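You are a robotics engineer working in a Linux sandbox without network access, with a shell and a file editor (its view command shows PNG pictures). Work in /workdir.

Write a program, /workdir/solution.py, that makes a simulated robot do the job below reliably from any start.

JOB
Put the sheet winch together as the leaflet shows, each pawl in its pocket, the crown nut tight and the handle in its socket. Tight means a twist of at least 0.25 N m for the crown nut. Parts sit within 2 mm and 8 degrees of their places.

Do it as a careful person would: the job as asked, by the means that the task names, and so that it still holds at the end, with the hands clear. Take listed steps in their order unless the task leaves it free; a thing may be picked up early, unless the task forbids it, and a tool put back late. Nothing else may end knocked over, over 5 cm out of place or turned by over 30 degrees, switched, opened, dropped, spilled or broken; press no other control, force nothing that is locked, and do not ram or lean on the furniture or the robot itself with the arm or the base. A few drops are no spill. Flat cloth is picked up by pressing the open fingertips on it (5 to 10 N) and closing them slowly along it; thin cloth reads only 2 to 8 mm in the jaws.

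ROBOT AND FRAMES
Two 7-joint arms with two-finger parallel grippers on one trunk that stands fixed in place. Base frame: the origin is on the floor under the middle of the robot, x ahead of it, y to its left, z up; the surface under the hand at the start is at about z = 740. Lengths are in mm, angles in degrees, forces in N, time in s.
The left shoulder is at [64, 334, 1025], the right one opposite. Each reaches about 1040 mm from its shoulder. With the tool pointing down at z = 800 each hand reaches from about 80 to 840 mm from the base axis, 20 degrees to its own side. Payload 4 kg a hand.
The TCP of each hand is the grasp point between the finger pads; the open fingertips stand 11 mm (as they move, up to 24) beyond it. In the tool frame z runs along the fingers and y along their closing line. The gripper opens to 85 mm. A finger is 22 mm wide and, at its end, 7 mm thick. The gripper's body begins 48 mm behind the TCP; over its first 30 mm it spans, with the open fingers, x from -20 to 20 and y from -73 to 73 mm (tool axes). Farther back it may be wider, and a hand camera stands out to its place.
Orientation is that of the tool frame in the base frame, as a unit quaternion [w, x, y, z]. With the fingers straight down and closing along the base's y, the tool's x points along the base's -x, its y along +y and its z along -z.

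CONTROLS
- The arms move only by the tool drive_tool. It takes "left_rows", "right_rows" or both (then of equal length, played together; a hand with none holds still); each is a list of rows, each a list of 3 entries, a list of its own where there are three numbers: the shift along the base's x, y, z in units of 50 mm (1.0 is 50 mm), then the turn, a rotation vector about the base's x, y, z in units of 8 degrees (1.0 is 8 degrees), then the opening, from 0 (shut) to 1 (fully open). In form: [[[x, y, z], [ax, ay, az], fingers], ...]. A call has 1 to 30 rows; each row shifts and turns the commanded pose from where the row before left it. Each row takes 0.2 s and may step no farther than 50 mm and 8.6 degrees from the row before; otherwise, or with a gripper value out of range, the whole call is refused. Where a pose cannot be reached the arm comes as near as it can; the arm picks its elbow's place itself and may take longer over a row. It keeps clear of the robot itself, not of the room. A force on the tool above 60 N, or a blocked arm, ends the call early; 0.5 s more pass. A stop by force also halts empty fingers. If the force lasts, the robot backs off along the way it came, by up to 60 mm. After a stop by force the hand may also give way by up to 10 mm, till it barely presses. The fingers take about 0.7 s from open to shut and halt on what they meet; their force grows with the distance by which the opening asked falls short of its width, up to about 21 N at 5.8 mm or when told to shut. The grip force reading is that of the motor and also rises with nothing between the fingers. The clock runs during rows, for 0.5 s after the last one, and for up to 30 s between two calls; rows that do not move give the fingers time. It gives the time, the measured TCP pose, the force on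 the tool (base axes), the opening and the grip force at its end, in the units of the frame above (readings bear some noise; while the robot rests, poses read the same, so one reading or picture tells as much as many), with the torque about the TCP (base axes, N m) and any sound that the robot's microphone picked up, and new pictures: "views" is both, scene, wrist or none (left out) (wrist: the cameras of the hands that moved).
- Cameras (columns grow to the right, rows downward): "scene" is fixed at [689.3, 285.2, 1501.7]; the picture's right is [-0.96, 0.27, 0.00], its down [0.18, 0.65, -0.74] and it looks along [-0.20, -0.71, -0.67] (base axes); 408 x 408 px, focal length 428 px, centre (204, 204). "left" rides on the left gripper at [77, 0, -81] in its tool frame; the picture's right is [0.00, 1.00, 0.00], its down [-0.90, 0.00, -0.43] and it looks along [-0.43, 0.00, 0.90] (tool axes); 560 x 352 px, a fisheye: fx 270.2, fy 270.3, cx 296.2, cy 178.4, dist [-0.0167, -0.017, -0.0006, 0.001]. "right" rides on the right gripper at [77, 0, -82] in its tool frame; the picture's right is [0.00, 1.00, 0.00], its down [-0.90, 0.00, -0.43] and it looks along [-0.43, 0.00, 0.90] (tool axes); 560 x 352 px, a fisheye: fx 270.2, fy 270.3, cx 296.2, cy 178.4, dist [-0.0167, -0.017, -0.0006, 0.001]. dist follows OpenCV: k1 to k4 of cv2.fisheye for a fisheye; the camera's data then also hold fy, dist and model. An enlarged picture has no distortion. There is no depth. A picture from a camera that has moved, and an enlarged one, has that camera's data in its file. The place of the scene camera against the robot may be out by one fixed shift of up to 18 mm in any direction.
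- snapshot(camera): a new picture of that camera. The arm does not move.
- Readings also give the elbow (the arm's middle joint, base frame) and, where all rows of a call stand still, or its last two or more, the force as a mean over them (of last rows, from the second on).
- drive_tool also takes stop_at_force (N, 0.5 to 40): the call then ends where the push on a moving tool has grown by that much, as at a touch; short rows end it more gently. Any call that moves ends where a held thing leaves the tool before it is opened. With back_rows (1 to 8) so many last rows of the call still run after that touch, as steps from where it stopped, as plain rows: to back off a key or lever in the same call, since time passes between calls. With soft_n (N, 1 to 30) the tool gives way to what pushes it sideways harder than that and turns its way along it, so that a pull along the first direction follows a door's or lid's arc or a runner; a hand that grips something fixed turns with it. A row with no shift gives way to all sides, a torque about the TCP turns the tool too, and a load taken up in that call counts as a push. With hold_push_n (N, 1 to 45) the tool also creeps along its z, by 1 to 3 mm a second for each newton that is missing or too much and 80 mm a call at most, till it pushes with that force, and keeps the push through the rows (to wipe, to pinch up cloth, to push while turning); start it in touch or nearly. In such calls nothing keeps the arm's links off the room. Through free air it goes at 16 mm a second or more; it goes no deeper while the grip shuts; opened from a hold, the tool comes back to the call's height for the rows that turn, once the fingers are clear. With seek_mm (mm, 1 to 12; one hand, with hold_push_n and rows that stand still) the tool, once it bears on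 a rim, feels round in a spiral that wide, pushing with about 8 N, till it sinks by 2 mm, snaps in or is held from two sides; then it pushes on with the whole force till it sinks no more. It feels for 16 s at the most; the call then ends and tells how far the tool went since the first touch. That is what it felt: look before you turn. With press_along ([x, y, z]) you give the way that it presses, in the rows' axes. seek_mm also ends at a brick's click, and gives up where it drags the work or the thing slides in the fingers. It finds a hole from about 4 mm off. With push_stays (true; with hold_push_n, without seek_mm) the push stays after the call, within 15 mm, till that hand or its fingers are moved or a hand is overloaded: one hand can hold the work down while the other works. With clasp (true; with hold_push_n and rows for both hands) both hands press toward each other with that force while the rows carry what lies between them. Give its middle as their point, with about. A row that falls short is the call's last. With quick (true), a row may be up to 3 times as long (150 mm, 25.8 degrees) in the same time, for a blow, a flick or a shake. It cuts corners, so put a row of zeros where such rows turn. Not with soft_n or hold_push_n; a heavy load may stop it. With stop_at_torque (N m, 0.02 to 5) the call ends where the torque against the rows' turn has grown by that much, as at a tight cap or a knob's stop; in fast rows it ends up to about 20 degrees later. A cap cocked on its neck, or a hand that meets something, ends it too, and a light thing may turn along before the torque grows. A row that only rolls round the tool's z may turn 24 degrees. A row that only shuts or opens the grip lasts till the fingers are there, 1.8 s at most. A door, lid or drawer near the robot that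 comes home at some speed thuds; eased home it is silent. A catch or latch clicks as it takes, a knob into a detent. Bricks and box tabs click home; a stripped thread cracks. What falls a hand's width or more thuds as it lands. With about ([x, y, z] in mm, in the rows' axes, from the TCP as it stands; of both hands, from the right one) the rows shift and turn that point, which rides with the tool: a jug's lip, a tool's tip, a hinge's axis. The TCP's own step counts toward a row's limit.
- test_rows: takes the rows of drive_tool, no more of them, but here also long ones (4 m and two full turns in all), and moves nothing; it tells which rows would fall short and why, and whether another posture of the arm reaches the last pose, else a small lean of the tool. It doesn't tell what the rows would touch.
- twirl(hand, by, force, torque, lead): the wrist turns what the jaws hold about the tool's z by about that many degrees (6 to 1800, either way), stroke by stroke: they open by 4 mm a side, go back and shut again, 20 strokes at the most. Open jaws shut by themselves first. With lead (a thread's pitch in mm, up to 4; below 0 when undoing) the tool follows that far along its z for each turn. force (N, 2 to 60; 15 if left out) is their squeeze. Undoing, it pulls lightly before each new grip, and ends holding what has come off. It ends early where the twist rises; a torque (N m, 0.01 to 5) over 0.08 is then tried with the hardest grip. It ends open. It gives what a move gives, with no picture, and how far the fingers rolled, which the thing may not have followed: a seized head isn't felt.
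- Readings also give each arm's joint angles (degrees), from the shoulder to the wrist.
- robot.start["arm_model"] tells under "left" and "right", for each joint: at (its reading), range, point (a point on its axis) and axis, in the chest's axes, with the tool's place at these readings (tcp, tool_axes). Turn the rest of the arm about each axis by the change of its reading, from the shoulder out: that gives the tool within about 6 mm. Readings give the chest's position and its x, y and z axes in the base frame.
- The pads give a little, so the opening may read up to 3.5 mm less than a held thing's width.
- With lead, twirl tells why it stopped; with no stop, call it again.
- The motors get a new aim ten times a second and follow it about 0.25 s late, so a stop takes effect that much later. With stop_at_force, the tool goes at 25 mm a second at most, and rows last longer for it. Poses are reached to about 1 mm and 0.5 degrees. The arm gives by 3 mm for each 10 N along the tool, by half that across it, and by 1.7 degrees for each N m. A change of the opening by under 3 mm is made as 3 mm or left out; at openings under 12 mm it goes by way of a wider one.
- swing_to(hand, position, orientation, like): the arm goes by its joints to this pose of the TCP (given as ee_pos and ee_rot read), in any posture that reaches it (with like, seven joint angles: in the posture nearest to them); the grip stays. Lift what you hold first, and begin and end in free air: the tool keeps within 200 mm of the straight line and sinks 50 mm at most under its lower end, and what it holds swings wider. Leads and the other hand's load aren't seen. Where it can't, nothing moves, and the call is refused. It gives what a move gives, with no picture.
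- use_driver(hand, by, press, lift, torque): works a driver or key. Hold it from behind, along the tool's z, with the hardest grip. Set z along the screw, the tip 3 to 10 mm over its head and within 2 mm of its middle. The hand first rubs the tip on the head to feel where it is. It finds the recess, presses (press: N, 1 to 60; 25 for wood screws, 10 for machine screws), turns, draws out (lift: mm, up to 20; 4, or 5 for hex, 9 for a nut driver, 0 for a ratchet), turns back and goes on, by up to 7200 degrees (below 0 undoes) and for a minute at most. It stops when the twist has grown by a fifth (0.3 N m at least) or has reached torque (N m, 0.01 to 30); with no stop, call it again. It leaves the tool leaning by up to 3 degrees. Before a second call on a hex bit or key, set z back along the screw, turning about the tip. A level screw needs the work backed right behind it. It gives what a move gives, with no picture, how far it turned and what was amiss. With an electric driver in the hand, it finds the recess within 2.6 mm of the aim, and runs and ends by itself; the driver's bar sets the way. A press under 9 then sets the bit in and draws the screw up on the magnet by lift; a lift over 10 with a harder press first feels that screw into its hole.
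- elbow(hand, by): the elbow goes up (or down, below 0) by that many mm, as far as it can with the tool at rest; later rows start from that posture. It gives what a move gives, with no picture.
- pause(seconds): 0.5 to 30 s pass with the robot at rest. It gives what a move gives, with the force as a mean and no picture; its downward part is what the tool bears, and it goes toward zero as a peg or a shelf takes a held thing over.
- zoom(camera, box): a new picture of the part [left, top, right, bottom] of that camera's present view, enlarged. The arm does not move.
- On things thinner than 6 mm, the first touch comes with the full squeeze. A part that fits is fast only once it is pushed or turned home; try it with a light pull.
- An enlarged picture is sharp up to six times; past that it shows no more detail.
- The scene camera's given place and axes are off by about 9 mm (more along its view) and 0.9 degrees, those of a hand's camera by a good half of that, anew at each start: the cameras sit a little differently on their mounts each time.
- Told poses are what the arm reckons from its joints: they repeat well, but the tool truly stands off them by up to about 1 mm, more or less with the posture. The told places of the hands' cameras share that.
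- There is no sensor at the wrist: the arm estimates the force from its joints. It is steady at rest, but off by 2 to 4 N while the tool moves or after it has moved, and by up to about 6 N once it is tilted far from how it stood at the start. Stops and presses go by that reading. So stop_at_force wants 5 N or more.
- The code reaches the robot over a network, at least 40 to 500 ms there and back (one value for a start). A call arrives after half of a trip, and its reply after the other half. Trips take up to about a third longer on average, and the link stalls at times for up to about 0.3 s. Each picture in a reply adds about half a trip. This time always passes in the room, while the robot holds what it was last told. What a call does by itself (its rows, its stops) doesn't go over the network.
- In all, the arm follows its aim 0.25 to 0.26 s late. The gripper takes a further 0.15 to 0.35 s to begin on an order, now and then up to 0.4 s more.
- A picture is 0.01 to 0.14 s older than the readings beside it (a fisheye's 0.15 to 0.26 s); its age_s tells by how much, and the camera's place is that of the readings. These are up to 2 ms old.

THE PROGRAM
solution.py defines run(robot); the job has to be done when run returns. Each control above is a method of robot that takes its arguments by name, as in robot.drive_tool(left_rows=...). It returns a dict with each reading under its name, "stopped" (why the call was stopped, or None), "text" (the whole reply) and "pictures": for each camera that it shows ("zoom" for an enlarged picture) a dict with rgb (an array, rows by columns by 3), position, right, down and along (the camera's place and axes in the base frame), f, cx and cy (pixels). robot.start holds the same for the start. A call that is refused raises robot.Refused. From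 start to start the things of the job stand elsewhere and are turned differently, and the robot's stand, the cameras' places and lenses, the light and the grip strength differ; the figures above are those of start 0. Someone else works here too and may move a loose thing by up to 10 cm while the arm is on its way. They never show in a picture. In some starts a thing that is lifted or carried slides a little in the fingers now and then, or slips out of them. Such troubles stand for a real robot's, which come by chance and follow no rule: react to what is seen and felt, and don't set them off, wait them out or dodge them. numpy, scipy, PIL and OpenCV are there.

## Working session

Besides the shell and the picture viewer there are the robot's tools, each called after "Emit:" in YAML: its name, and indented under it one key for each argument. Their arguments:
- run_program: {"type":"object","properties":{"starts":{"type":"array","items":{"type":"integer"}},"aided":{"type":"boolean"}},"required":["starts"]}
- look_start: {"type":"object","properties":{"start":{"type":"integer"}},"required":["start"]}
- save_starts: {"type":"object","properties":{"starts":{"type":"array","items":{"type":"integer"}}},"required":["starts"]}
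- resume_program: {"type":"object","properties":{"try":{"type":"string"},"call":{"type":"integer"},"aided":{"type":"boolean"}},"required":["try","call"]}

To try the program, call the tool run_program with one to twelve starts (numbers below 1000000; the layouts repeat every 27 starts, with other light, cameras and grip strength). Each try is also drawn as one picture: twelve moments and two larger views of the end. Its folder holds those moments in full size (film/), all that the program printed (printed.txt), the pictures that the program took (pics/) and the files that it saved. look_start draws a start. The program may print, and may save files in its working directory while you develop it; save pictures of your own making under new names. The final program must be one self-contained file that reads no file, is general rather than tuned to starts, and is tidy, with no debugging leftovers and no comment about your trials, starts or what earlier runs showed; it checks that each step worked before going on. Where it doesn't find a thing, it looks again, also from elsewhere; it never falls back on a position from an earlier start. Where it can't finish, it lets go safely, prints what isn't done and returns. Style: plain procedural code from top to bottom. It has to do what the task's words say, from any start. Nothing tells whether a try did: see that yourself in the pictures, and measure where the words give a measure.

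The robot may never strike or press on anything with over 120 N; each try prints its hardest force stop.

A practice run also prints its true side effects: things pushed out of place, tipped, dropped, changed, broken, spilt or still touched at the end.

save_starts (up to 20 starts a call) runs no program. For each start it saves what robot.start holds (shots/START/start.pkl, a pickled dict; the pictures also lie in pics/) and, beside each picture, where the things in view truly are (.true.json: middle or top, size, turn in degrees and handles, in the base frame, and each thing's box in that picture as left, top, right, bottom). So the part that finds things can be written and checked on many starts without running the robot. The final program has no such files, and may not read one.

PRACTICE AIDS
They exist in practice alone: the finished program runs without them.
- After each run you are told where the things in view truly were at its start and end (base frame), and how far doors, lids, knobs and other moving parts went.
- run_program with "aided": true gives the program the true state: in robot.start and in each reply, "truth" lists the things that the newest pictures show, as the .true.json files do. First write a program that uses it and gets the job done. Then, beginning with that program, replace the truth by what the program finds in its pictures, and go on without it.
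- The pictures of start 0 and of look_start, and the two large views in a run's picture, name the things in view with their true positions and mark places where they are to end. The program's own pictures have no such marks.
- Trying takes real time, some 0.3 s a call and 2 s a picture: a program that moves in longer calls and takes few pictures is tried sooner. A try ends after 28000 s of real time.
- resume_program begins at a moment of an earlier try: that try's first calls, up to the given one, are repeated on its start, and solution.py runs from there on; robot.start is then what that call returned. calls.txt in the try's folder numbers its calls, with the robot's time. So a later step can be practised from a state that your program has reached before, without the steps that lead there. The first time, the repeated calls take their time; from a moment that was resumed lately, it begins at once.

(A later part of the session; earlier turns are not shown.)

Emit:
run_program:
  starts: [28,33,34,35,36,37,40,41,46,48,49,52]
  aided: true

```text
start 28: the program ran to its end; ended at 68 s after 79 calls; force stops 0; side effects: none; picture: runs/015_start28/film.png
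truly, at the start (base frame, mm): pawl middle [434.0, 299.0, 747.0], turned 104.0 degrees; pawl middle [333.0, 653.0, 747.0], turned 150.0 degrees; pawl middle [658.0, 605.0, 747.0], turned -58.0 degrees; pawl middle [503.0, 731.0, 747.0], turned -126.0 degrees; winch spindle middle [707.0, 453.0, 796.0], turned -45.0 degrees; thrust washer middle [340.0, 801.0, 759.0], turned -43.0 degrees; roller bearing middle [290.0, 584.0, 751.0], turned -106.0 degrees; bearing spacer middle [288.0, 473.0, 745.0], turned -88.0 degrees; roller bearing middle [601.0, 386.0, 751.0], turned -171.0 degrees; winch drum middle [159.0, 688.0, 768.0], turned -162.0 degrees; wide-bore jaw middle [405.0, 405.0, 748.0], turned -68.0 degrees; stripper ring middle [682.0, 170.0, 745.0], turned -4.0 degrees; crown jaw middle [561.0, 292.0, 747.0], turned 19.0 degrees; nylon washer middle [400.0, 746.0, 759.0], turned -45.0 degrees; feeder arm middle [380.0, 546.0, 745.0], turned -158.0 degrees; winch handle middle [770.0, 390.0, 758.0], turned -8.0 degrees
truly, at the end (base frame, mm): pawl middle [434.0, 299.0, 747.0], turned 104.0 degrees; pawl middle [333.0, 653.0, 747.0], turned 150.0 degrees; pawl middle [658.0, 605.0, 747.0], turned -58.0 degrees; pawl middle [503.0, 731.0, 747.0], turned -126.0 degrees; winch spindle middle [707.0, 453.0, 796.0], turned -45.0 degrees; thrust washer middle [340.0, 801.0, 759.0], turned -43.0 degrees; roller bearing middle [290.0, 584.0, 751.0], turned -106.0 degrees; bearing spacer middle [288.0, 473.0, 745.0], turned -88.0 degrees; roller bearing middle [601.0, 386.0, 751.0], turned -171.0 degrees; winch drum middle [159.0, 688.0, 768.0], turned -162.0 degrees; wide-bore jaw middle [405.0, 405.0, 748.0], turned -68.0 degrees; stripper ring middle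 [682.0, 170.0, 745.0], turned -4.0 degrees; crown jaw middle [561.0, 292.0, 747.0], turned 19.0 degrees; nylon washer middle [400.0, 746.0, 759.0], turned -45.0 degrees; feeder arm middle [380.0, 546.0, 745.0], turned -158.0 degrees; winch handle middle [770.0, 390.0, 758.0], turned -8.0 degrees
bench [516.08116908 474.21320344 740.        ] 45.0

start 33: the program ran to its end; ended at 78 s after 80 calls; force stops 0; side effects: none; picture: runs/015_start33/film.png
truly, at the start (base frame, mm): pawl middle [548.0, 75.0, 747.0], turned 66.0 degrees; pawl middle [664.0, 218.0, 747.0], turned -74.0 degrees; pawl middle [599.0, 112.0, 747.0], turned -98.0 degrees; pawl middle [562.0, 210.0, 747.0], turned 22.0 degrees; winch spindle middle [770.0, -180.0, 796.0], turned -90.0 degrees; thrust washer middle [760.0, 330.0, 759.0], turned -90.0 degrees; roller bearing middle [482.0, 204.0, 751.0], turned 65.0 degrees; bearing spacer middle [600.0, -134.0, 745.0], turned 123.0 degrees; roller bearing middle [870.0, 292.0, 751.0], turned -40.0 degrees; winch drum middle [632.0, 354.0, 768.0], turned 123.0 degrees; wide-bore jaw middle [897.0, -333.0, 748.0], turned 108.0 degrees; stripper ring middle [644.0, -244.0, 745.0], turned -167.0 degrees; crown jaw middle [500.0, -236.0, 747.0], turned -161.0 degrees; nylon washer middle [758.0, 242.0, 759.0], turned -94.0 degrees; feeder arm middle [762.0, -25.0, 745.0], turned 33.0 degrees; winch handle middle [637.0, -302.0, 784.0], turned 82.0 degrees
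truly, at the end (base frame, mm): pawl middle [548.0, 75.0, 747.0], turned 66.0 degrees; pawl middle [664.0, 218.0, 747.0], turned -74.0 degrees; pawl middle [599.0, 112.0, 747.0], turned -98.0 degrees; pawl middle [562.0, 210.0, 747.0], turned 22.0 degrees; winch spindle middle [770.0, -180.0, 796.0], turned -90.0 degrees; thrust washer middle [760.0, 330.0, 759.0], turned -90.0 degrees; roller bearing middle [482.0, 204.0, 751.0], turned 65.0 degrees; bearing spacer middle [600.0, -134.0, 745.0], turned 123.0 degrees; roller bearing middle [870.0, 292.0, 751.0], turned -40.0 degrees; winch drum middle [632.0, 354.0, 768.0], turned 123.0 degrees; wide-bore jaw middle [897.0, -333.0, 748.0], turned 108.0 degrees; stripper ring middle [644.0, -244.0, 745.0], turned -167.0 degrees; crown jaw middle [500.0, -236.0, 747.0], turned -161.0 degrees; nylon washer middle [758.0, 242.0, 759.0], turned -94.0 degrees; feeder arm middle [762.0, -25.0, 745.0], turned 33.0 degrees; winch handle middle [637.0, -302.0, 784.0], turned 82.0 degrees
bench [650. -30. 740.] 0.0

start 34: the program ran to its end; ended at 115 s after 80 calls; force stops 0; side effects: none; picture: runs/015_start34/film.png
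truly, at the start (base frame, mm): pawl middle [492.0, 247.0, 747.0], turned -148.0 degrees; pawl middle [610.0, 75.0, 747.0], turned -12.0 degrees; pawl middle [518.0, -152.0, 747.0], turned 16.0 degrees; pawl middle [651.0, 194.0, 747.0], turned 31.0 degrees; winch spindle middle [770.0, -230.0, 796.0], turned -90.0 degrees; thrust washer middle [758.0, 283.0, 759.0], turned -94.0 degrees; roller bearing middle [562.0, 85.0, 751.0], turned -90.0 degrees; bearing spacer middle [555.0, 4.0, 745.0], turned -30.0 degrees; roller bearing middle [494.0, 170.0, 751.0], turned 103.0 degrees; winch drum middle [540.0, 338.0, 768.0], turned 95.0 degrees; wide-bore jaw middle [764.0, -104.0, 748.0], turned -99.0 degrees; stripper ring middle [506.0, -221.0, 745.0], turned -22.0 degrees; crown jaw middle [626.0, -240.0, 747.0], turned 179.0 degrees; nylon washer middle [756.0, 190.0, 759.0], turned -93.0 degrees; feeder arm middle [713.0, 11.0, 759.0], turned 147.0 degrees; winch handle middle [641.0, -413.0, 781.0], turned -142.0 degrees
truly, at the end (base frame, mm): pawl middle [492.0, 247.0, 747.0], turned -148.0 degrees; pawl middle [610.0, 75.0, 747.0], turned -12.0 degrees; pawl middle [518.0, -152.0, 747.0], turned 16.0 degrees; pawl middle [651.0, 194.0, 747.0], turned 31.0 degrees; winch spindle middle [770.0, -230.0, 796.0], turned -90.0 degrees; thrust washer middle [758.0, 283.0, 759.0], turned -94.0 degrees; roller bearing middle [562.0, 85.0, 751.0], turned -90.0 degrees; bearing spacer middle [555.0, 4.0, 745.0], turned -30.0 degrees; roller bearing middle [494.0, 170.0, 751.0], turned 103.0 degrees; winch drum middle [540.0, 338.0, 768.0], turned 95.0 degrees; wide-bore jaw middle [764.0, -104.0, 748.0], turned -99.0 degrees; stripper ring middle [506.0, -221.0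, 745.0], turned -22.0 degrees; crown jaw middle [626.0, -240.0, 747.0], turned 179.0 degrees; nylon washer middle [756.0, 190.0, 759.0], turned -93.0 degrees; feeder arm middle [713.0, 11.0, 759.0], turned 147.0 degrees; winch handle middle [641.0, -413.0, 781.0], turned -142.0 degrees
bench [650. -80. 740.] 0.0

start 35: the program ran to its end; ended at 80 s after 80 calls; force stops 0; side effects: none; picture: runs/015_start35/film.png
truly, at the start (base frame, mm): pawl middle [482.0, 401.0, 747.0], turned 168.0 degrees; pawl middle [737.0, 182.0, 747.0], turned -47.0 degrees; pawl middle [544.0, 6.0, 747.0], turned -5.0 degrees; pawl middle [536.0, 176.0, 747.0], turned 49.0 degrees; winch spindle middle [770.0, -80.0, 796.0], turned -90.0 degrees; thrust washer middle [760.0, 430.0, 759.0], turned -90.0 degrees; roller bearing middle [493.0, -83.0, 751.0], turned 43.0 degrees; bearing spacer middle [609.0, 164.0, 745.0], turned -100.0 degrees; roller bearing middle [625.0, 274.0, 751.0], turned -36.0 degrees; winch drum middle [562.0, 488.0, 768.0], turned 14.0 degrees; wide-bore jaw middle [622.0, -270.0, 748.0], turned -116.0 degrees; stripper ring middle [475.0, -217.0, 745.0], turned 52.0 degrees; crown jaw middle [673.0, -135.0, 747.0], turned 18.0 degrees; nylon washer middle [754.0, 351.0, 759.0], turned -90.0 degrees; feeder arm middle [767.0, 106.0, 759.0], turned 34.0 degrees; winch handle middle [697.0, 15.0, 792.0], turned -163.0 degrees
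truly, at the end (base frame, mm): pawl middle [482.0, 401.0, 747.0], turned 168.0 degrees; pawl middle [737.0, 182.0, 747.0], turned -47.0 degrees; pawl middle [544.0, 6.0, 747.0], turned -5.0 degrees; pawl middle [536.0, 176.0, 747.0], turned 49.0 degrees; winch spindle middle [770.0, -80.0, 796.0], turned -90.0 degrees; thrust washer middle [760.0, 430.0, 759.0], turned -90.0 degrees; roller bearing middle [493.0, -83.0, 751.0], turned 43.0 degrees; bearing spacer middle [609.0, 164.0, 745.0], turned -100.0 degrees; roller bearing middle [625.0, 274.0, 751.0], turned -36.0 degrees; winch drum middle [562.0, 488.0, 768.0], turned 14.0 degrees; wide-bore jaw middle [622.0, -270.0, 748.0], turned -116.0 degrees; stripper ring middle [475.0, -217.0, 745.0], turned 52.0 degrees; crown jaw middle [673.0, -135.0, 747.0], turned 18.0 degrees; nylon washer middle [754.0, 351.0, 759.0], turned -90.0 degrees; feeder arm middle [767.0, 106.0, 759.0], turned 34.0 degrees; winch handle middle [697.0, 15.0, 792.0], turned -163.0 degrees
bench [650.  70. 740.] 0.0

start 36: the program ran to its end; ended at 94 s after 80 calls; force stops 0; side effects: none; picture: runs/015_start36/film.png
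truly, at the start (base frame, mm): pawl middle [543.0, -92.0, 747.0], turned 109.0 degrees; pawl middle [591.0, 133.0, 747.0], turned -58.0 degrees; pawl middle [683.0, 208.0, 747.0], turned -70.0 degrees; pawl middle [672.0, 141.0, 747.0], turned 140.0 degrees; winch spindle middle [770.0, -180.0, 796.0], turned -90.0 degrees; thrust washer middle [763.0, 332.0, 759.0], turned -87.0 degrees; roller bearing middle [854.0, -20.0, 751.0], turned -144.0 degrees; bearing spacer middle [616.0, 304.0, 745.0], turned -58.0 degrees; roller bearing middle [540.0, 248.0, 751.0], turned -160.0 degrees; winch drum middle [939.0, 284.0, 768.0], turned 54.0 degrees; wide-bore jaw middle [524.0, -18.0, 748.0], turned -111.0 degrees; stripper ring middle [559.0, -260.0, 745.0], turned -144.0 degrees; crown jaw middle [672.0, -148.0, 747.0], turned -69.0 degrees; nylon washer middle [766.0, 245.0, 759.0], turned -90.0 degrees; feeder arm middle [727.0, -26.0, 755.0], turned 22.0 degrees; winch handle middle [765.0, -373.0, 758.0], turned 51.0 degrees
truly, at the end (base frame, mm): pawl middle [543.0, -92.0, 747.0], turned 109.0 degrees; pawl middle [591.0, 133.0, 747.0], turned -58.0 degrees; pawl middle [683.0, 208.0, 747.0], turned -70.0 degrees; pawl middle [672.0, 141.0, 747.0], turned 140.0 degrees; winch spindle middle [770.0, -180.0, 796.0], turned -90.0 degrees; thrust washer middle [763.0, 332.0, 759.0], turned -87.0 degrees; roller bearing middle [854.0, -20.0, 751.0], turned -144.0 degrees; bearing spacer middle [616.0, 304.0, 745.0], turned -58.0 degrees; roller bearing middle [540.0, 248.0, 751.0], turned -160.0 degrees; winch drum middle [939.0, 284.0, 768.0], turned 54.0 degrees; wide-bore jaw middle [524.0, -18.0, 748.0], turned -111.0 degrees; stripper ring middle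 [559.0, -260.0, 745.0], turned -144.0 degrees; crown jaw middle [672.0, -148.0, 747.0], turned -69.0 degrees; nylon washer middle [766.0, 245.0, 759.0], turned -90.0 degrees; feeder arm middle [727.0, -26.0, 755.0], turned 22.0 degrees; winch handle middle [765.0, -373.0, 758.0], turned 51.0 degrees
bench [650. -30. 740.] 0.0

start 37: the program crashed; ended at 69 s after 43 calls; force stops 0; side effects: none; picture: runs/015_start37/film.png
truly, at the start (base frame, mm): pawl middle [513.0, 1.0, 747.0], turned 39.0 degrees; pawl middle [638.0, 172.0, 747.0], turned 79.0 degrees; pawl middle [813.0, 44.0, 747.0], turned 129.0 degrees; pawl middle [657.0, 118.0, 747.0], turned 139.0 degrees; winch spindle middle [770.0, -180.0, 796.0], turned -90.0 degrees; thrust washer middle [760.0, 330.0, 759.0], turned -90.0 degrees; roller bearing middle [517.0, -105.0, 751.0], turned 174.0 degrees; bearing spacer middle [571.0, 194.0, 745.0], turned -60.0 degrees; roller bearing middle [575.0, 118.0, 751.0], turned -65.0 degrees; winch drum middle [615.0, 295.0, 768.0], turned -102.0 degrees; wide-bore jaw middle [563.0, -215.0, 748.0], turned 149.0 degrees; stripper ring middle [677.0, -348.0, 745.0], turned -25.0 degrees; crown jaw middle [692.0, -175.0, 747.0], turned 150.0 degrees; nylon washer middle [755.0, 253.0, 759.0], turned -88.0 degrees; feeder arm middle [747.0, 18.0, 759.0], turned 57.0 degrees; winch handle middle [771.0, -307.0, 762.0], turned -155.0 degrees
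truly, at the end (base frame, mm): pawl middle [513.0, 1.0, 747.0], turned 39.0 degrees; pawl middle [638.0, 172.0, 747.0], turned 79.0 degrees; pawl middle [813.0, 44.0, 747.0], turned 129.0 degrees; pawl middle [657.0, 118.0, 747.0], turned 139.0 degrees; winch spindle middle [770.0, -180.0, 796.0], turned -90.0 degrees; thrust washer middle [760.0, 330.0, 759.0], turned -90.0 degrees; roller bearing middle [517.0, -105.0, 751.0], turned 174.0 degrees; bearing spacer middle [571.0, 194.0, 745.0], turned -60.0 degrees; roller bearing middle [575.0, 118.0, 751.0], turned -65.0 degrees; winch drum middle [615.0, 295.0, 768.0], turned -102.0 degrees; wide-bore jaw middle [563.0, -215.0, 748.0], turned 149.0 degrees; stripper ring middle [677.0, -348.0, 745.0], turned -25.0 degrees; crown jaw middle [692.0, -175.0, 747.0], turned 150.0 degrees; nylon washer middle [755.0, 253.0, 759.0], turned -88.0 degrees; feeder arm middle [747.0, 18.0, 759.0], turned 57.0 degrees; winch handle middle [771.0, -307.0, 762.0], turned -155.0 degrees
bench [650. -30. 740.] 0.0
Traceback (most recent call last):
  File "solution.py", line 562, in run
    park(job,hand)
    ~~~~^^^^^^^^^^
  File "solution.py", line 483, in park
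    travel(job, hand, goal)
    ~~~~~~^^^^^^^^^^^^^^^^^
  File "solution.py", line 476, in travel
    raise Trouble("the %s hand did not arrive: %s" % (hand.name, stopped))
<run_path>.Trouble: the right hand did not arrive: None

start 40: the program crashed; ended at 57 s after 71 calls; force stops 0; side effects: none; picture: runs/015_start40/film.png
truly, at the start (base frame, mm): pawl middle [516.0, 282.0, 747.0], turned -120.0 degrees; pawl middle [562.0, 343.0, 747.0], turned 76.0 degrees; pawl middle [538.0, 625.0, 747.0], turned -16.0 degrees; pawl middle [375.0, 630.0, 747.0], turned -159.0 degrees; winch spindle middle [707.0, 453.0, 796.0], turned -45.0 degrees; thrust washer middle [339.0, 806.0, 759.0], turned -45.0 degrees; roller bearing middle [650.0, 637.0, 751.0], turned -137.0 degrees; bearing spacer middle [641.0, 502.0, 745.0], turned -134.0 degrees; roller bearing middle [444.0, 549.0, 751.0], turned 113.0 degrees; winch drum middle [254.0, 589.0, 768.0], turned -15.0 degrees; wide-bore jaw middle [435.0, 355.0, 748.0], turned -147.0 degrees; stripper ring middle [642.0, 159.0, 745.0], turned -111.0 degrees; crown jaw middle [621.0, 398.0, 747.0], turned -153.0 degrees; nylon washer middle [400.0, 746.0, 759.0], turned -45.0 degrees; feeder arm middle [511.0, 858.0, 745.0], turned 57.0 degrees; winch handle middle [892.0, 280.0, 800.0], turned 124.0 degrees
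truly, at the end (base frame, mm): pawl middle [516.0, 282.0, 747.0], turned -120.0 degrees; pawl middle [562.0, 343.0, 747.0], turned 76.0 degrees; pawl middle [538.0, 625.0, 747.0], turned -16.0 degrees; pawl middle [375.0, 630.0, 747.0], turned -159.0 degrees; winch spindle middle [707.0, 453.0, 796.0], turned -45.0 degrees; thrust washer middle [339.0, 806.0, 759.0], turned -45.0 degrees; roller bearing middle [650.0, 637.0, 751.0], turned -137.0 degrees; bearing spacer middle [641.0, 502.0, 745.0], turned -134.0 degrees; roller bearing middle [444.0, 549.0, 751.0], turned 113.0 degrees; winch drum middle [254.0, 589.0, 768.0], turned -15.0 degrees; wide-bore jaw middle [435.0, 355.0, 748.0], turned -147.0 degrees; stripper ring middle [642.0, 159.0, 745.0], turned -111.0 degrees; crown jaw middle [621.0, 398.0, 747.0], turned -153.0 degrees; nylon washer middle [400.0, 746.0, 759.0], turned -45.0 degrees; feeder arm middle [511.0, 858.0, 745.0], turned 57.0 degrees; winch handle middle [892.0, 280.0, 800.0], turned 124.0 degrees
bench [516.08116908 474.21320344 740.        ] 45.0
Traceback (most recent call last):
  File "solution.py", line 552, in run
    go_to_view(job,hand,mid,300,turn(a*Z)@toward*.8+Z)
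    ~~~~~~~~~~^^^^^^^^^^^^^^^^^^^^^^^^^^^^^^^^^^^^^^^^
  File "solution.py", line 524, in go_to_view
    return travel(job, hand, tool)
  File "solution.py", line 476, in travel
    raise Trouble("the %s hand did not arrive: %s" % (hand.name, stopped))
<run_path>.Trouble: the right hand did not arrive: None

start 41: the program ran to its end; ended at 118 s after 79 calls; force stops 0; side effects: none; picture: runs/015_start41/film.png
truly, at the start (base frame, mm): pawl middle [557.0, 205.0, 747.0], turned -136.0 degrees; pawl middle [450.0, 557.0, 747.0], turned -157.0 degrees; pawl middle [481.0, 382.0, 747.0], turned -73.0 degrees; winch spindle middle [742.0, 417.0, 796.0], turned -45.0 degrees; thrust washer middle [374.0, 771.0, 759.0], turned -45.0 degrees; roller bearing middle [275.0, 749.0, 751.0], turned 86.0 degrees; bearing spacer middle [409.0, 343.0, 745.0], turned 32.0 degrees; roller bearing middle [421.0, 443.0, 751.0], turned -146.0 degrees; winch drum middle [243.0, 578.0, 768.0], turned -101.0 degrees; wide-bore jaw middle [514.0, 291.0, 748.0], turned 16.0 degrees; stripper ring middle [642.0, 326.0, 745.0], turned -2.0 degrees; crown jaw middle [792.0, 88.0, 747.0], turned 142.0 degrees; nylon washer middle [427.0, 711.0, 759.0], turned -46.0 degrees; feeder arm middle [535.0, 694.0, 749.0], turned 124.0 degrees; winch handle middle [632.0, 516.0, 790.0], turned -92.0 degrees; crown nut middle [871.0, 207.0, 745.0], turned 162.0 degrees
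truly, at the end (base frame, mm): pawl middle [557.0, 205.0, 747.0], turned -136.0 degrees; pawl middle [450.0, 557.0, 747.0], turned -157.0 degrees; pawl middle [481.0, 382.0, 747.0], turned -73.0 degrees; winch spindle middle [742.0, 417.0, 796.0], turned -45.0 degrees; thrust washer middle [374.0, 771.0, 759.0], turned -45.0 degrees; roller bearing middle [275.0, 749.0, 751.0], turned 86.0 degrees; bearing spacer middle [409.0, 343.0, 745.0], turned 32.0 degrees; roller bearing middle [421.0, 443.0, 751.0], turned -146.0 degrees; winch drum middle [243.0, 578.0, 768.0], turned -101.0 degrees; wide-bore jaw middle [514.0, 291.0, 748.0], turned 16.0 degrees; stripper ring middle [642.0, 326.0, 745.0], turned -2.0 degrees; crown jaw middle [792.0, 88.0, 747.0], turned 142.0 degrees; nylon washer middle [427.0, 711.0, 759.0], turned -46.0 degrees; feeder arm middle [535.0, 694.0, 749.0], turned 124.0 degrees; winch handle middle [632.0, 516.0, 790.0], turned -92.0 degrees; crown nut middle [871.0, 207.0, 745.0], turned 162.0 degrees
bench [551.08116908 438.21320344 740.        ] 45.0

start 46: the program ran to its end; ended at 78 s after 80 calls; force stops 0; side effects: none; picture: runs/015_start46/film.png
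truly, at the start (base frame, mm): pawl middle [499.0, 175.0, 747.0], turned -124.0 degrees; pawl middle [698.0, 269.0, 747.0], turned 148.0 degrees; pawl middle [543.0, -226.0, 747.0], turned -90.0 degrees; pawl middle [538.0, -185.0, 747.0], turned 83.0 degrees; winch spindle middle [770.0, -280.0, 796.0], turned -90.0 degrees; thrust washer middle [757.0, 237.0, 759.0], turned -93.0 degrees; roller bearing middle [617.0, -239.0, 751.0], turned 156.0 degrees; bearing spacer middle [532.0, -83.0, 745.0], turned 170.0 degrees; roller bearing middle [637.0, -33.0, 751.0], turned 118.0 degrees; winch drum middle [612.0, 200.0, 768.0], turned 78.0 degrees; wide-bore jaw middle [632.0, 68.0, 748.0], turned 28.0 degrees; stripper ring middle [576.0, -371.0, 745.0], turned -44.0 degrees; crown jaw middle [795.0, -127.0, 747.0], turned -165.0 degrees; nylon washer middle [757.0, 141.0, 759.0], turned -89.0 degrees; feeder arm middle [804.0, 30.0, 750.0], turned 24.0 degrees; winch handle middle [639.0, -380.0, 781.0], turned -92.0 degrees
truly, at the end (base frame, mm): pawl middle [499.0, 175.0, 747.0], turned -124.0 degrees; pawl middle [698.0, 269.0, 747.0], turned 148.0 degrees; pawl middle [543.0, -226.0, 747.0], turned -90.0 degrees; pawl middle [538.0, -185.0, 747.0], turned 83.0 degrees; winch spindle middle [770.0, -280.0, 796.0], turned -90.0 degrees; thrust washer middle [757.0, 237.0, 759.0], turned -93.0 degrees; roller bearing middle [617.0, -239.0, 751.0], turned 156.0 degrees; bearing spacer middle [532.0, -83.0, 745.0], turned 170.0 degrees; roller bearing middle [637.0, -33.0, 751.0], turned 118.0 degrees; winch drum middle [612.0, 200.0, 768.0], turned 78.0 degrees; wide-bore jaw middle [632.0, 68.0, 748.0], turned 28.0 degrees; stripper ring middle [576.0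, -371.0, 745.0], turned -44.0 degrees; crown jaw middle [795.0, -127.0, 747.0], turned -165.0 degrees; nylon washer middle [757.0, 141.0, 759.0], turned -89.0 degrees; feeder arm middle [804.0, 30.0, 750.0], turned 24.0 degrees; winch handle middle [639.0, -380.0, 781.0], turned -92.0 degrees
bench [ 650. -130.  740.] 0.0

start 48: the program ran to its end; ended at 82 s after 94 calls; force stops 0; side effects: none; picture: runs/015_start48/film.png
truly, at the start (base frame, mm): pawl middle [737.0, -99.0, 747.0], turned 105.0 degrees; pawl middle [563.0, -239.0, 747.0], turned 91.0 degrees; pawl middle [651.0, 100.0, 747.0], turned -170.0 degrees; pawl middle [470.0, 31.0, 747.0], turned 4.0 degrees; winch spindle middle [770.0, -280.0, 796.0], turned -90.0 degrees; thrust washer middle [760.0, 230.0, 759.0], turned -90.0 degrees; roller bearing middle [651.0, -238.0, 751.0], turned -35.0 degrees; bearing spacer middle [504.0, 164.0, 745.0], turned -131.0 degrees; roller bearing middle [850.0, 154.0, 751.0], turned -29.0 degrees; winch drum middle [615.0, 203.0, 768.0], turned 28.0 degrees; wide-bore jaw middle [763.0, -179.0, 748.0], turned 129.0 degrees; stripper ring middle [502.0, -370.0, 745.0], turned -78.0 degrees; crown jaw middle [506.0, -55.0, 747.0], turned -87.0 degrees; nylon washer middle [760.0, 148.0, 759.0], turned -91.0 degrees; feeder arm middle [622.0, 13.0, 745.0], turned 106.0 degrees; winch handle middle [744.0, -363.0, 800.0], turned 180.0 degrees
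truly, at the end (base frame, mm): pawl middle [737.0, -99.0, 747.0], turned 105.0 degrees; pawl middle [563.0, -239.0, 747.0], turned 91.0 degrees; pawl middle [651.0, 100.0, 747.0], turned -170.0 degrees; pawl middle [470.0, 31.0, 747.0], turned 4.0 degrees; winch spindle middle [770.0, -280.0, 796.0], turned -90.0 degrees; thrust washer middle [760.0, 230.0, 759.0], turned -90.0 degrees; roller bearing middle [651.0, -238.0, 751.0], turned -35.0 degrees; bearing spacer middle [504.0, 164.0, 745.0], turned -131.0 degrees; roller bearing middle [850.0, 154.0, 751.0], turned -29.0 degrees; winch drum middle [615.0, 203.0, 768.0], turned 28.0 degrees; wide-bore jaw middle [763.0, -179.0, 748.0], turned 129.0 degrees; stripper ring middle [502.0, -370.0, 745.0], turned -78.0 degrees; crown jaw middle [506.0, -55.0, 747.0], turned -87.0 degrees; nylon washer middle [760.0, 148.0, 759.0], turned -91.0 degrees; feeder arm middle [622.0, 13.0, 745.0], turned 106.0 degrees; winch handle middle [744.0, -363.0, 800.0], turned 180.0 degrees
bench [ 650. -130.  740.] 0.0

start 49: the program ran to its end; ended at 81 s after 80 calls; force stops 0; side effects: none; picture: runs/015_start49/film.png
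truly, at the start (base frame, mm): pawl middle [512.0, 130.0, 747.0], turned 115.0 degrees; pawl middle [497.0, 277.0, 747.0], turned -9.0 degrees; pawl middle [649.0, 108.0, 747.0], turned -114.0 degrees; pawl middle [724.0, 390.0, 747.0], turned 93.0 degrees; winch spindle middle [770.0, -180.0, 796.0], turned -90.0 degrees; thrust washer middle [760.0, 330.0, 759.0], turned -90.0 degrees; roller bearing middle [588.0, -170.0, 751.0], turned 107.0 degrees; bearing spacer middle [972.0, 184.0, 745.0], turned -165.0 degrees; roller bearing middle [775.0, 29.0, 751.0], turned -2.0 degrees; winch drum middle [610.0, 251.0, 768.0], turned 170.0 degrees; wide-bore jaw middle [767.0, -63.0, 748.0], turned 9.0 degrees; stripper ring middle [563.0, -374.0, 745.0], turned 4.0 degrees; crown jaw middle [694.0, -177.0, 747.0], turned 1.0 degrees; nylon washer middle [760.0, 245.0, 759.0], turned -90.0 degrees; feeder arm middle [688.0, 127.0, 757.0], turned -163.0 degrees; winch handle middle [768.0, -274.0, 758.0], turned -133.0 degrees
truly, at the end (base frame, mm): pawl middle [512.0, 130.0, 747.0], turned 115.0 degrees; pawl middle [497.0, 277.0, 747.0], turned -9.0 degrees; pawl middle [649.0, 108.0, 747.0], turned -114.0 degrees; pawl middle [724.0, 390.0, 747.0], turned 93.0 degrees; winch spindle middle [770.0, -180.0, 796.0], turned -90.0 degrees; thrust washer middle [760.0, 330.0, 759.0], turned -90.0 degrees; roller bearing middle [588.0, -170.0, 751.0], turned 107.0 degrees; bearing spacer middle [972.0, 184.0, 745.0], turned -165.0 degrees; roller bearing middle [775.0, 29.0, 751.0], turned -2.0 degrees; winch drum middle [610.0, 251.0, 768.0], turned 170.0 degrees; wide-bore jaw middle [767.0, -63.0, 748.0], turned 9.0 degrees; stripper ring middle [563.0, -374.0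, 745.0], turned 4.0 degrees; crown jaw middle [694.0, -177.0, 747.0], turned 1.0 degrees; nylon washer middle [760.0, 245.0, 759.0], turned -90.0 degrees; feeder arm middle [688.0, 127.0, 757.0], turned -163.0 degrees; winch handle middle [768.0, -274.0, 758.0], turned -133.0 degrees
bench [650. -30. 740.] 0.0

start 52: the program ran to its end; ended at 73 s after 80 calls; force stops 0; side effects: none; picture: runs/015_start52/film.png
truly, at the start (base frame, mm): pawl middle [548.0, 132.0, 747.0], turned -42.0 degrees; pawl middle [662.0, 132.0, 747.0], turned 83.0 degrees; pawl middle [701.0, 367.0, 747.0], turned 58.0 degrees; pawl middle [489.0, 233.0, 747.0], turned -9.0 degrees; winch spindle middle [770.0, -180.0, 796.0], turned -90.0 degrees; thrust washer middle [765.0, 328.0, 759.0], turned -92.0 degrees; roller bearing middle [592.0, 65.0, 751.0], turned 25.0 degrees; bearing spacer middle [476.0, 56.0, 745.0], turned -93.0 degrees; roller bearing middle [845.0, 412.0, 751.0], turned 130.0 degrees; winch drum middle [627.0, 257.0, 768.0], turned -109.0 degrees; wide-bore jaw middle [503.0, -83.0, 748.0], turned -68.0 degrees; stripper ring middle [581.0, -367.0, 745.0], turned -88.0 degrees; crown jaw middle [647.0, -171.0, 747.0], turned 12.0 degrees; nylon washer middle [760.0, 245.0, 759.0], turned -90.0 degrees; feeder arm middle [604.0, 403.0, 745.0], turned 17.0 degrees; winch handle middle [710.0, -251.0, 796.0], turned -1.0 degrees
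truly, at the end (base frame, mm): pawl middle [548.0, 132.0, 747.0], turned -42.0 degrees; pawl middle [662.0, 132.0, 747.0], turned 83.0 degrees; pawl middle [701.0, 367.0, 747.0], turned 58.0 degrees; pawl middle [489.0, 233.0, 747.0], turned -9.0 degrees; winch spindle middle [770.0, -180.0, 796.0], turned -90.0 degrees; thrust washer middle [765.0, 328.0, 759.0], turned -92.0 degrees; roller bearing middle [592.0, 65.0, 751.0], turned 25.0 degrees; bearing spacer middle [476.0, 56.0, 745.0], turned -93.0 degrees; roller bearing middle [845.0, 412.0, 751.0], turned 130.0 degrees; winch drum middle [627.0, 257.0, 768.0], turned -109.0 degrees; wide-bore jaw middle [503.0, -83.0, 748.0], turned -68.0 degrees; stripper ring middle [581.0, -367.0, 745.0], turned -88.0 degrees; crown jaw middle [647.0, -171.0, 747.0], turned 12.0 degrees; nylon washer middle [760.0, 245.0, 759.0], turned -90.0 degrees; feeder arm middle [604.0, 403.0, 745.0], turned 17.0 degrees; winch handle middle [710.0, -251.0, 796.0], turned -1.0 degrees
bench [650. -30. 740.] 0.0
```

```bash
cd /workdir; ls; ls dev tmp runs | head -120; wc -l dev/*.py
```

```text
dev
pics
runs
shots
solution.py
start0
tmp
dev:
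c1.py
calib0.py
e1.py
e2.py
e3.py
e4.py
e5.py
e6.py
e7.py
e8.py
fitbase.py
fitparts.py
meas.py
s1_shapes.py
s2_edges.py
s3_motion.py
xlib.py

runs:
002_start0
004_start9
005_start9
006_start4
007_start4
008_start4
009_start4
010_start4
011_start4
012_start4
013_start27
013_start31
014_start27
014_start32
015_start28
015_start33
015_start34
015_start35
015_start36
015_start37
015_start40
015_start41
015_start46
015_start48
015_start49
015_start52

tmp:
base.pkl
cal4.pkl
data.pkl
dk.py
fake.py
log.txt
m.png
mont.py
pk.py
scenes.png
t.py
truths.py
   39 dev/c1.py
   10 dev/calib0.py
   21 dev/e1.py
   32 dev/e2.py
   13 dev/e3.py
   16 dev/e4.py
   44 dev/e5.py
   50 dev/e6.py
   56 dev/e7.py
   55 dev/e8.py
   25 dev/fitbase.py
   53 dev/fitparts.py
  104 dev/meas.py
  294 dev/s1_shapes.py
   63 dev/s2_edges.py
  184 dev/s3_motion.py
  105 dev/xlib.py
 1164 total
```

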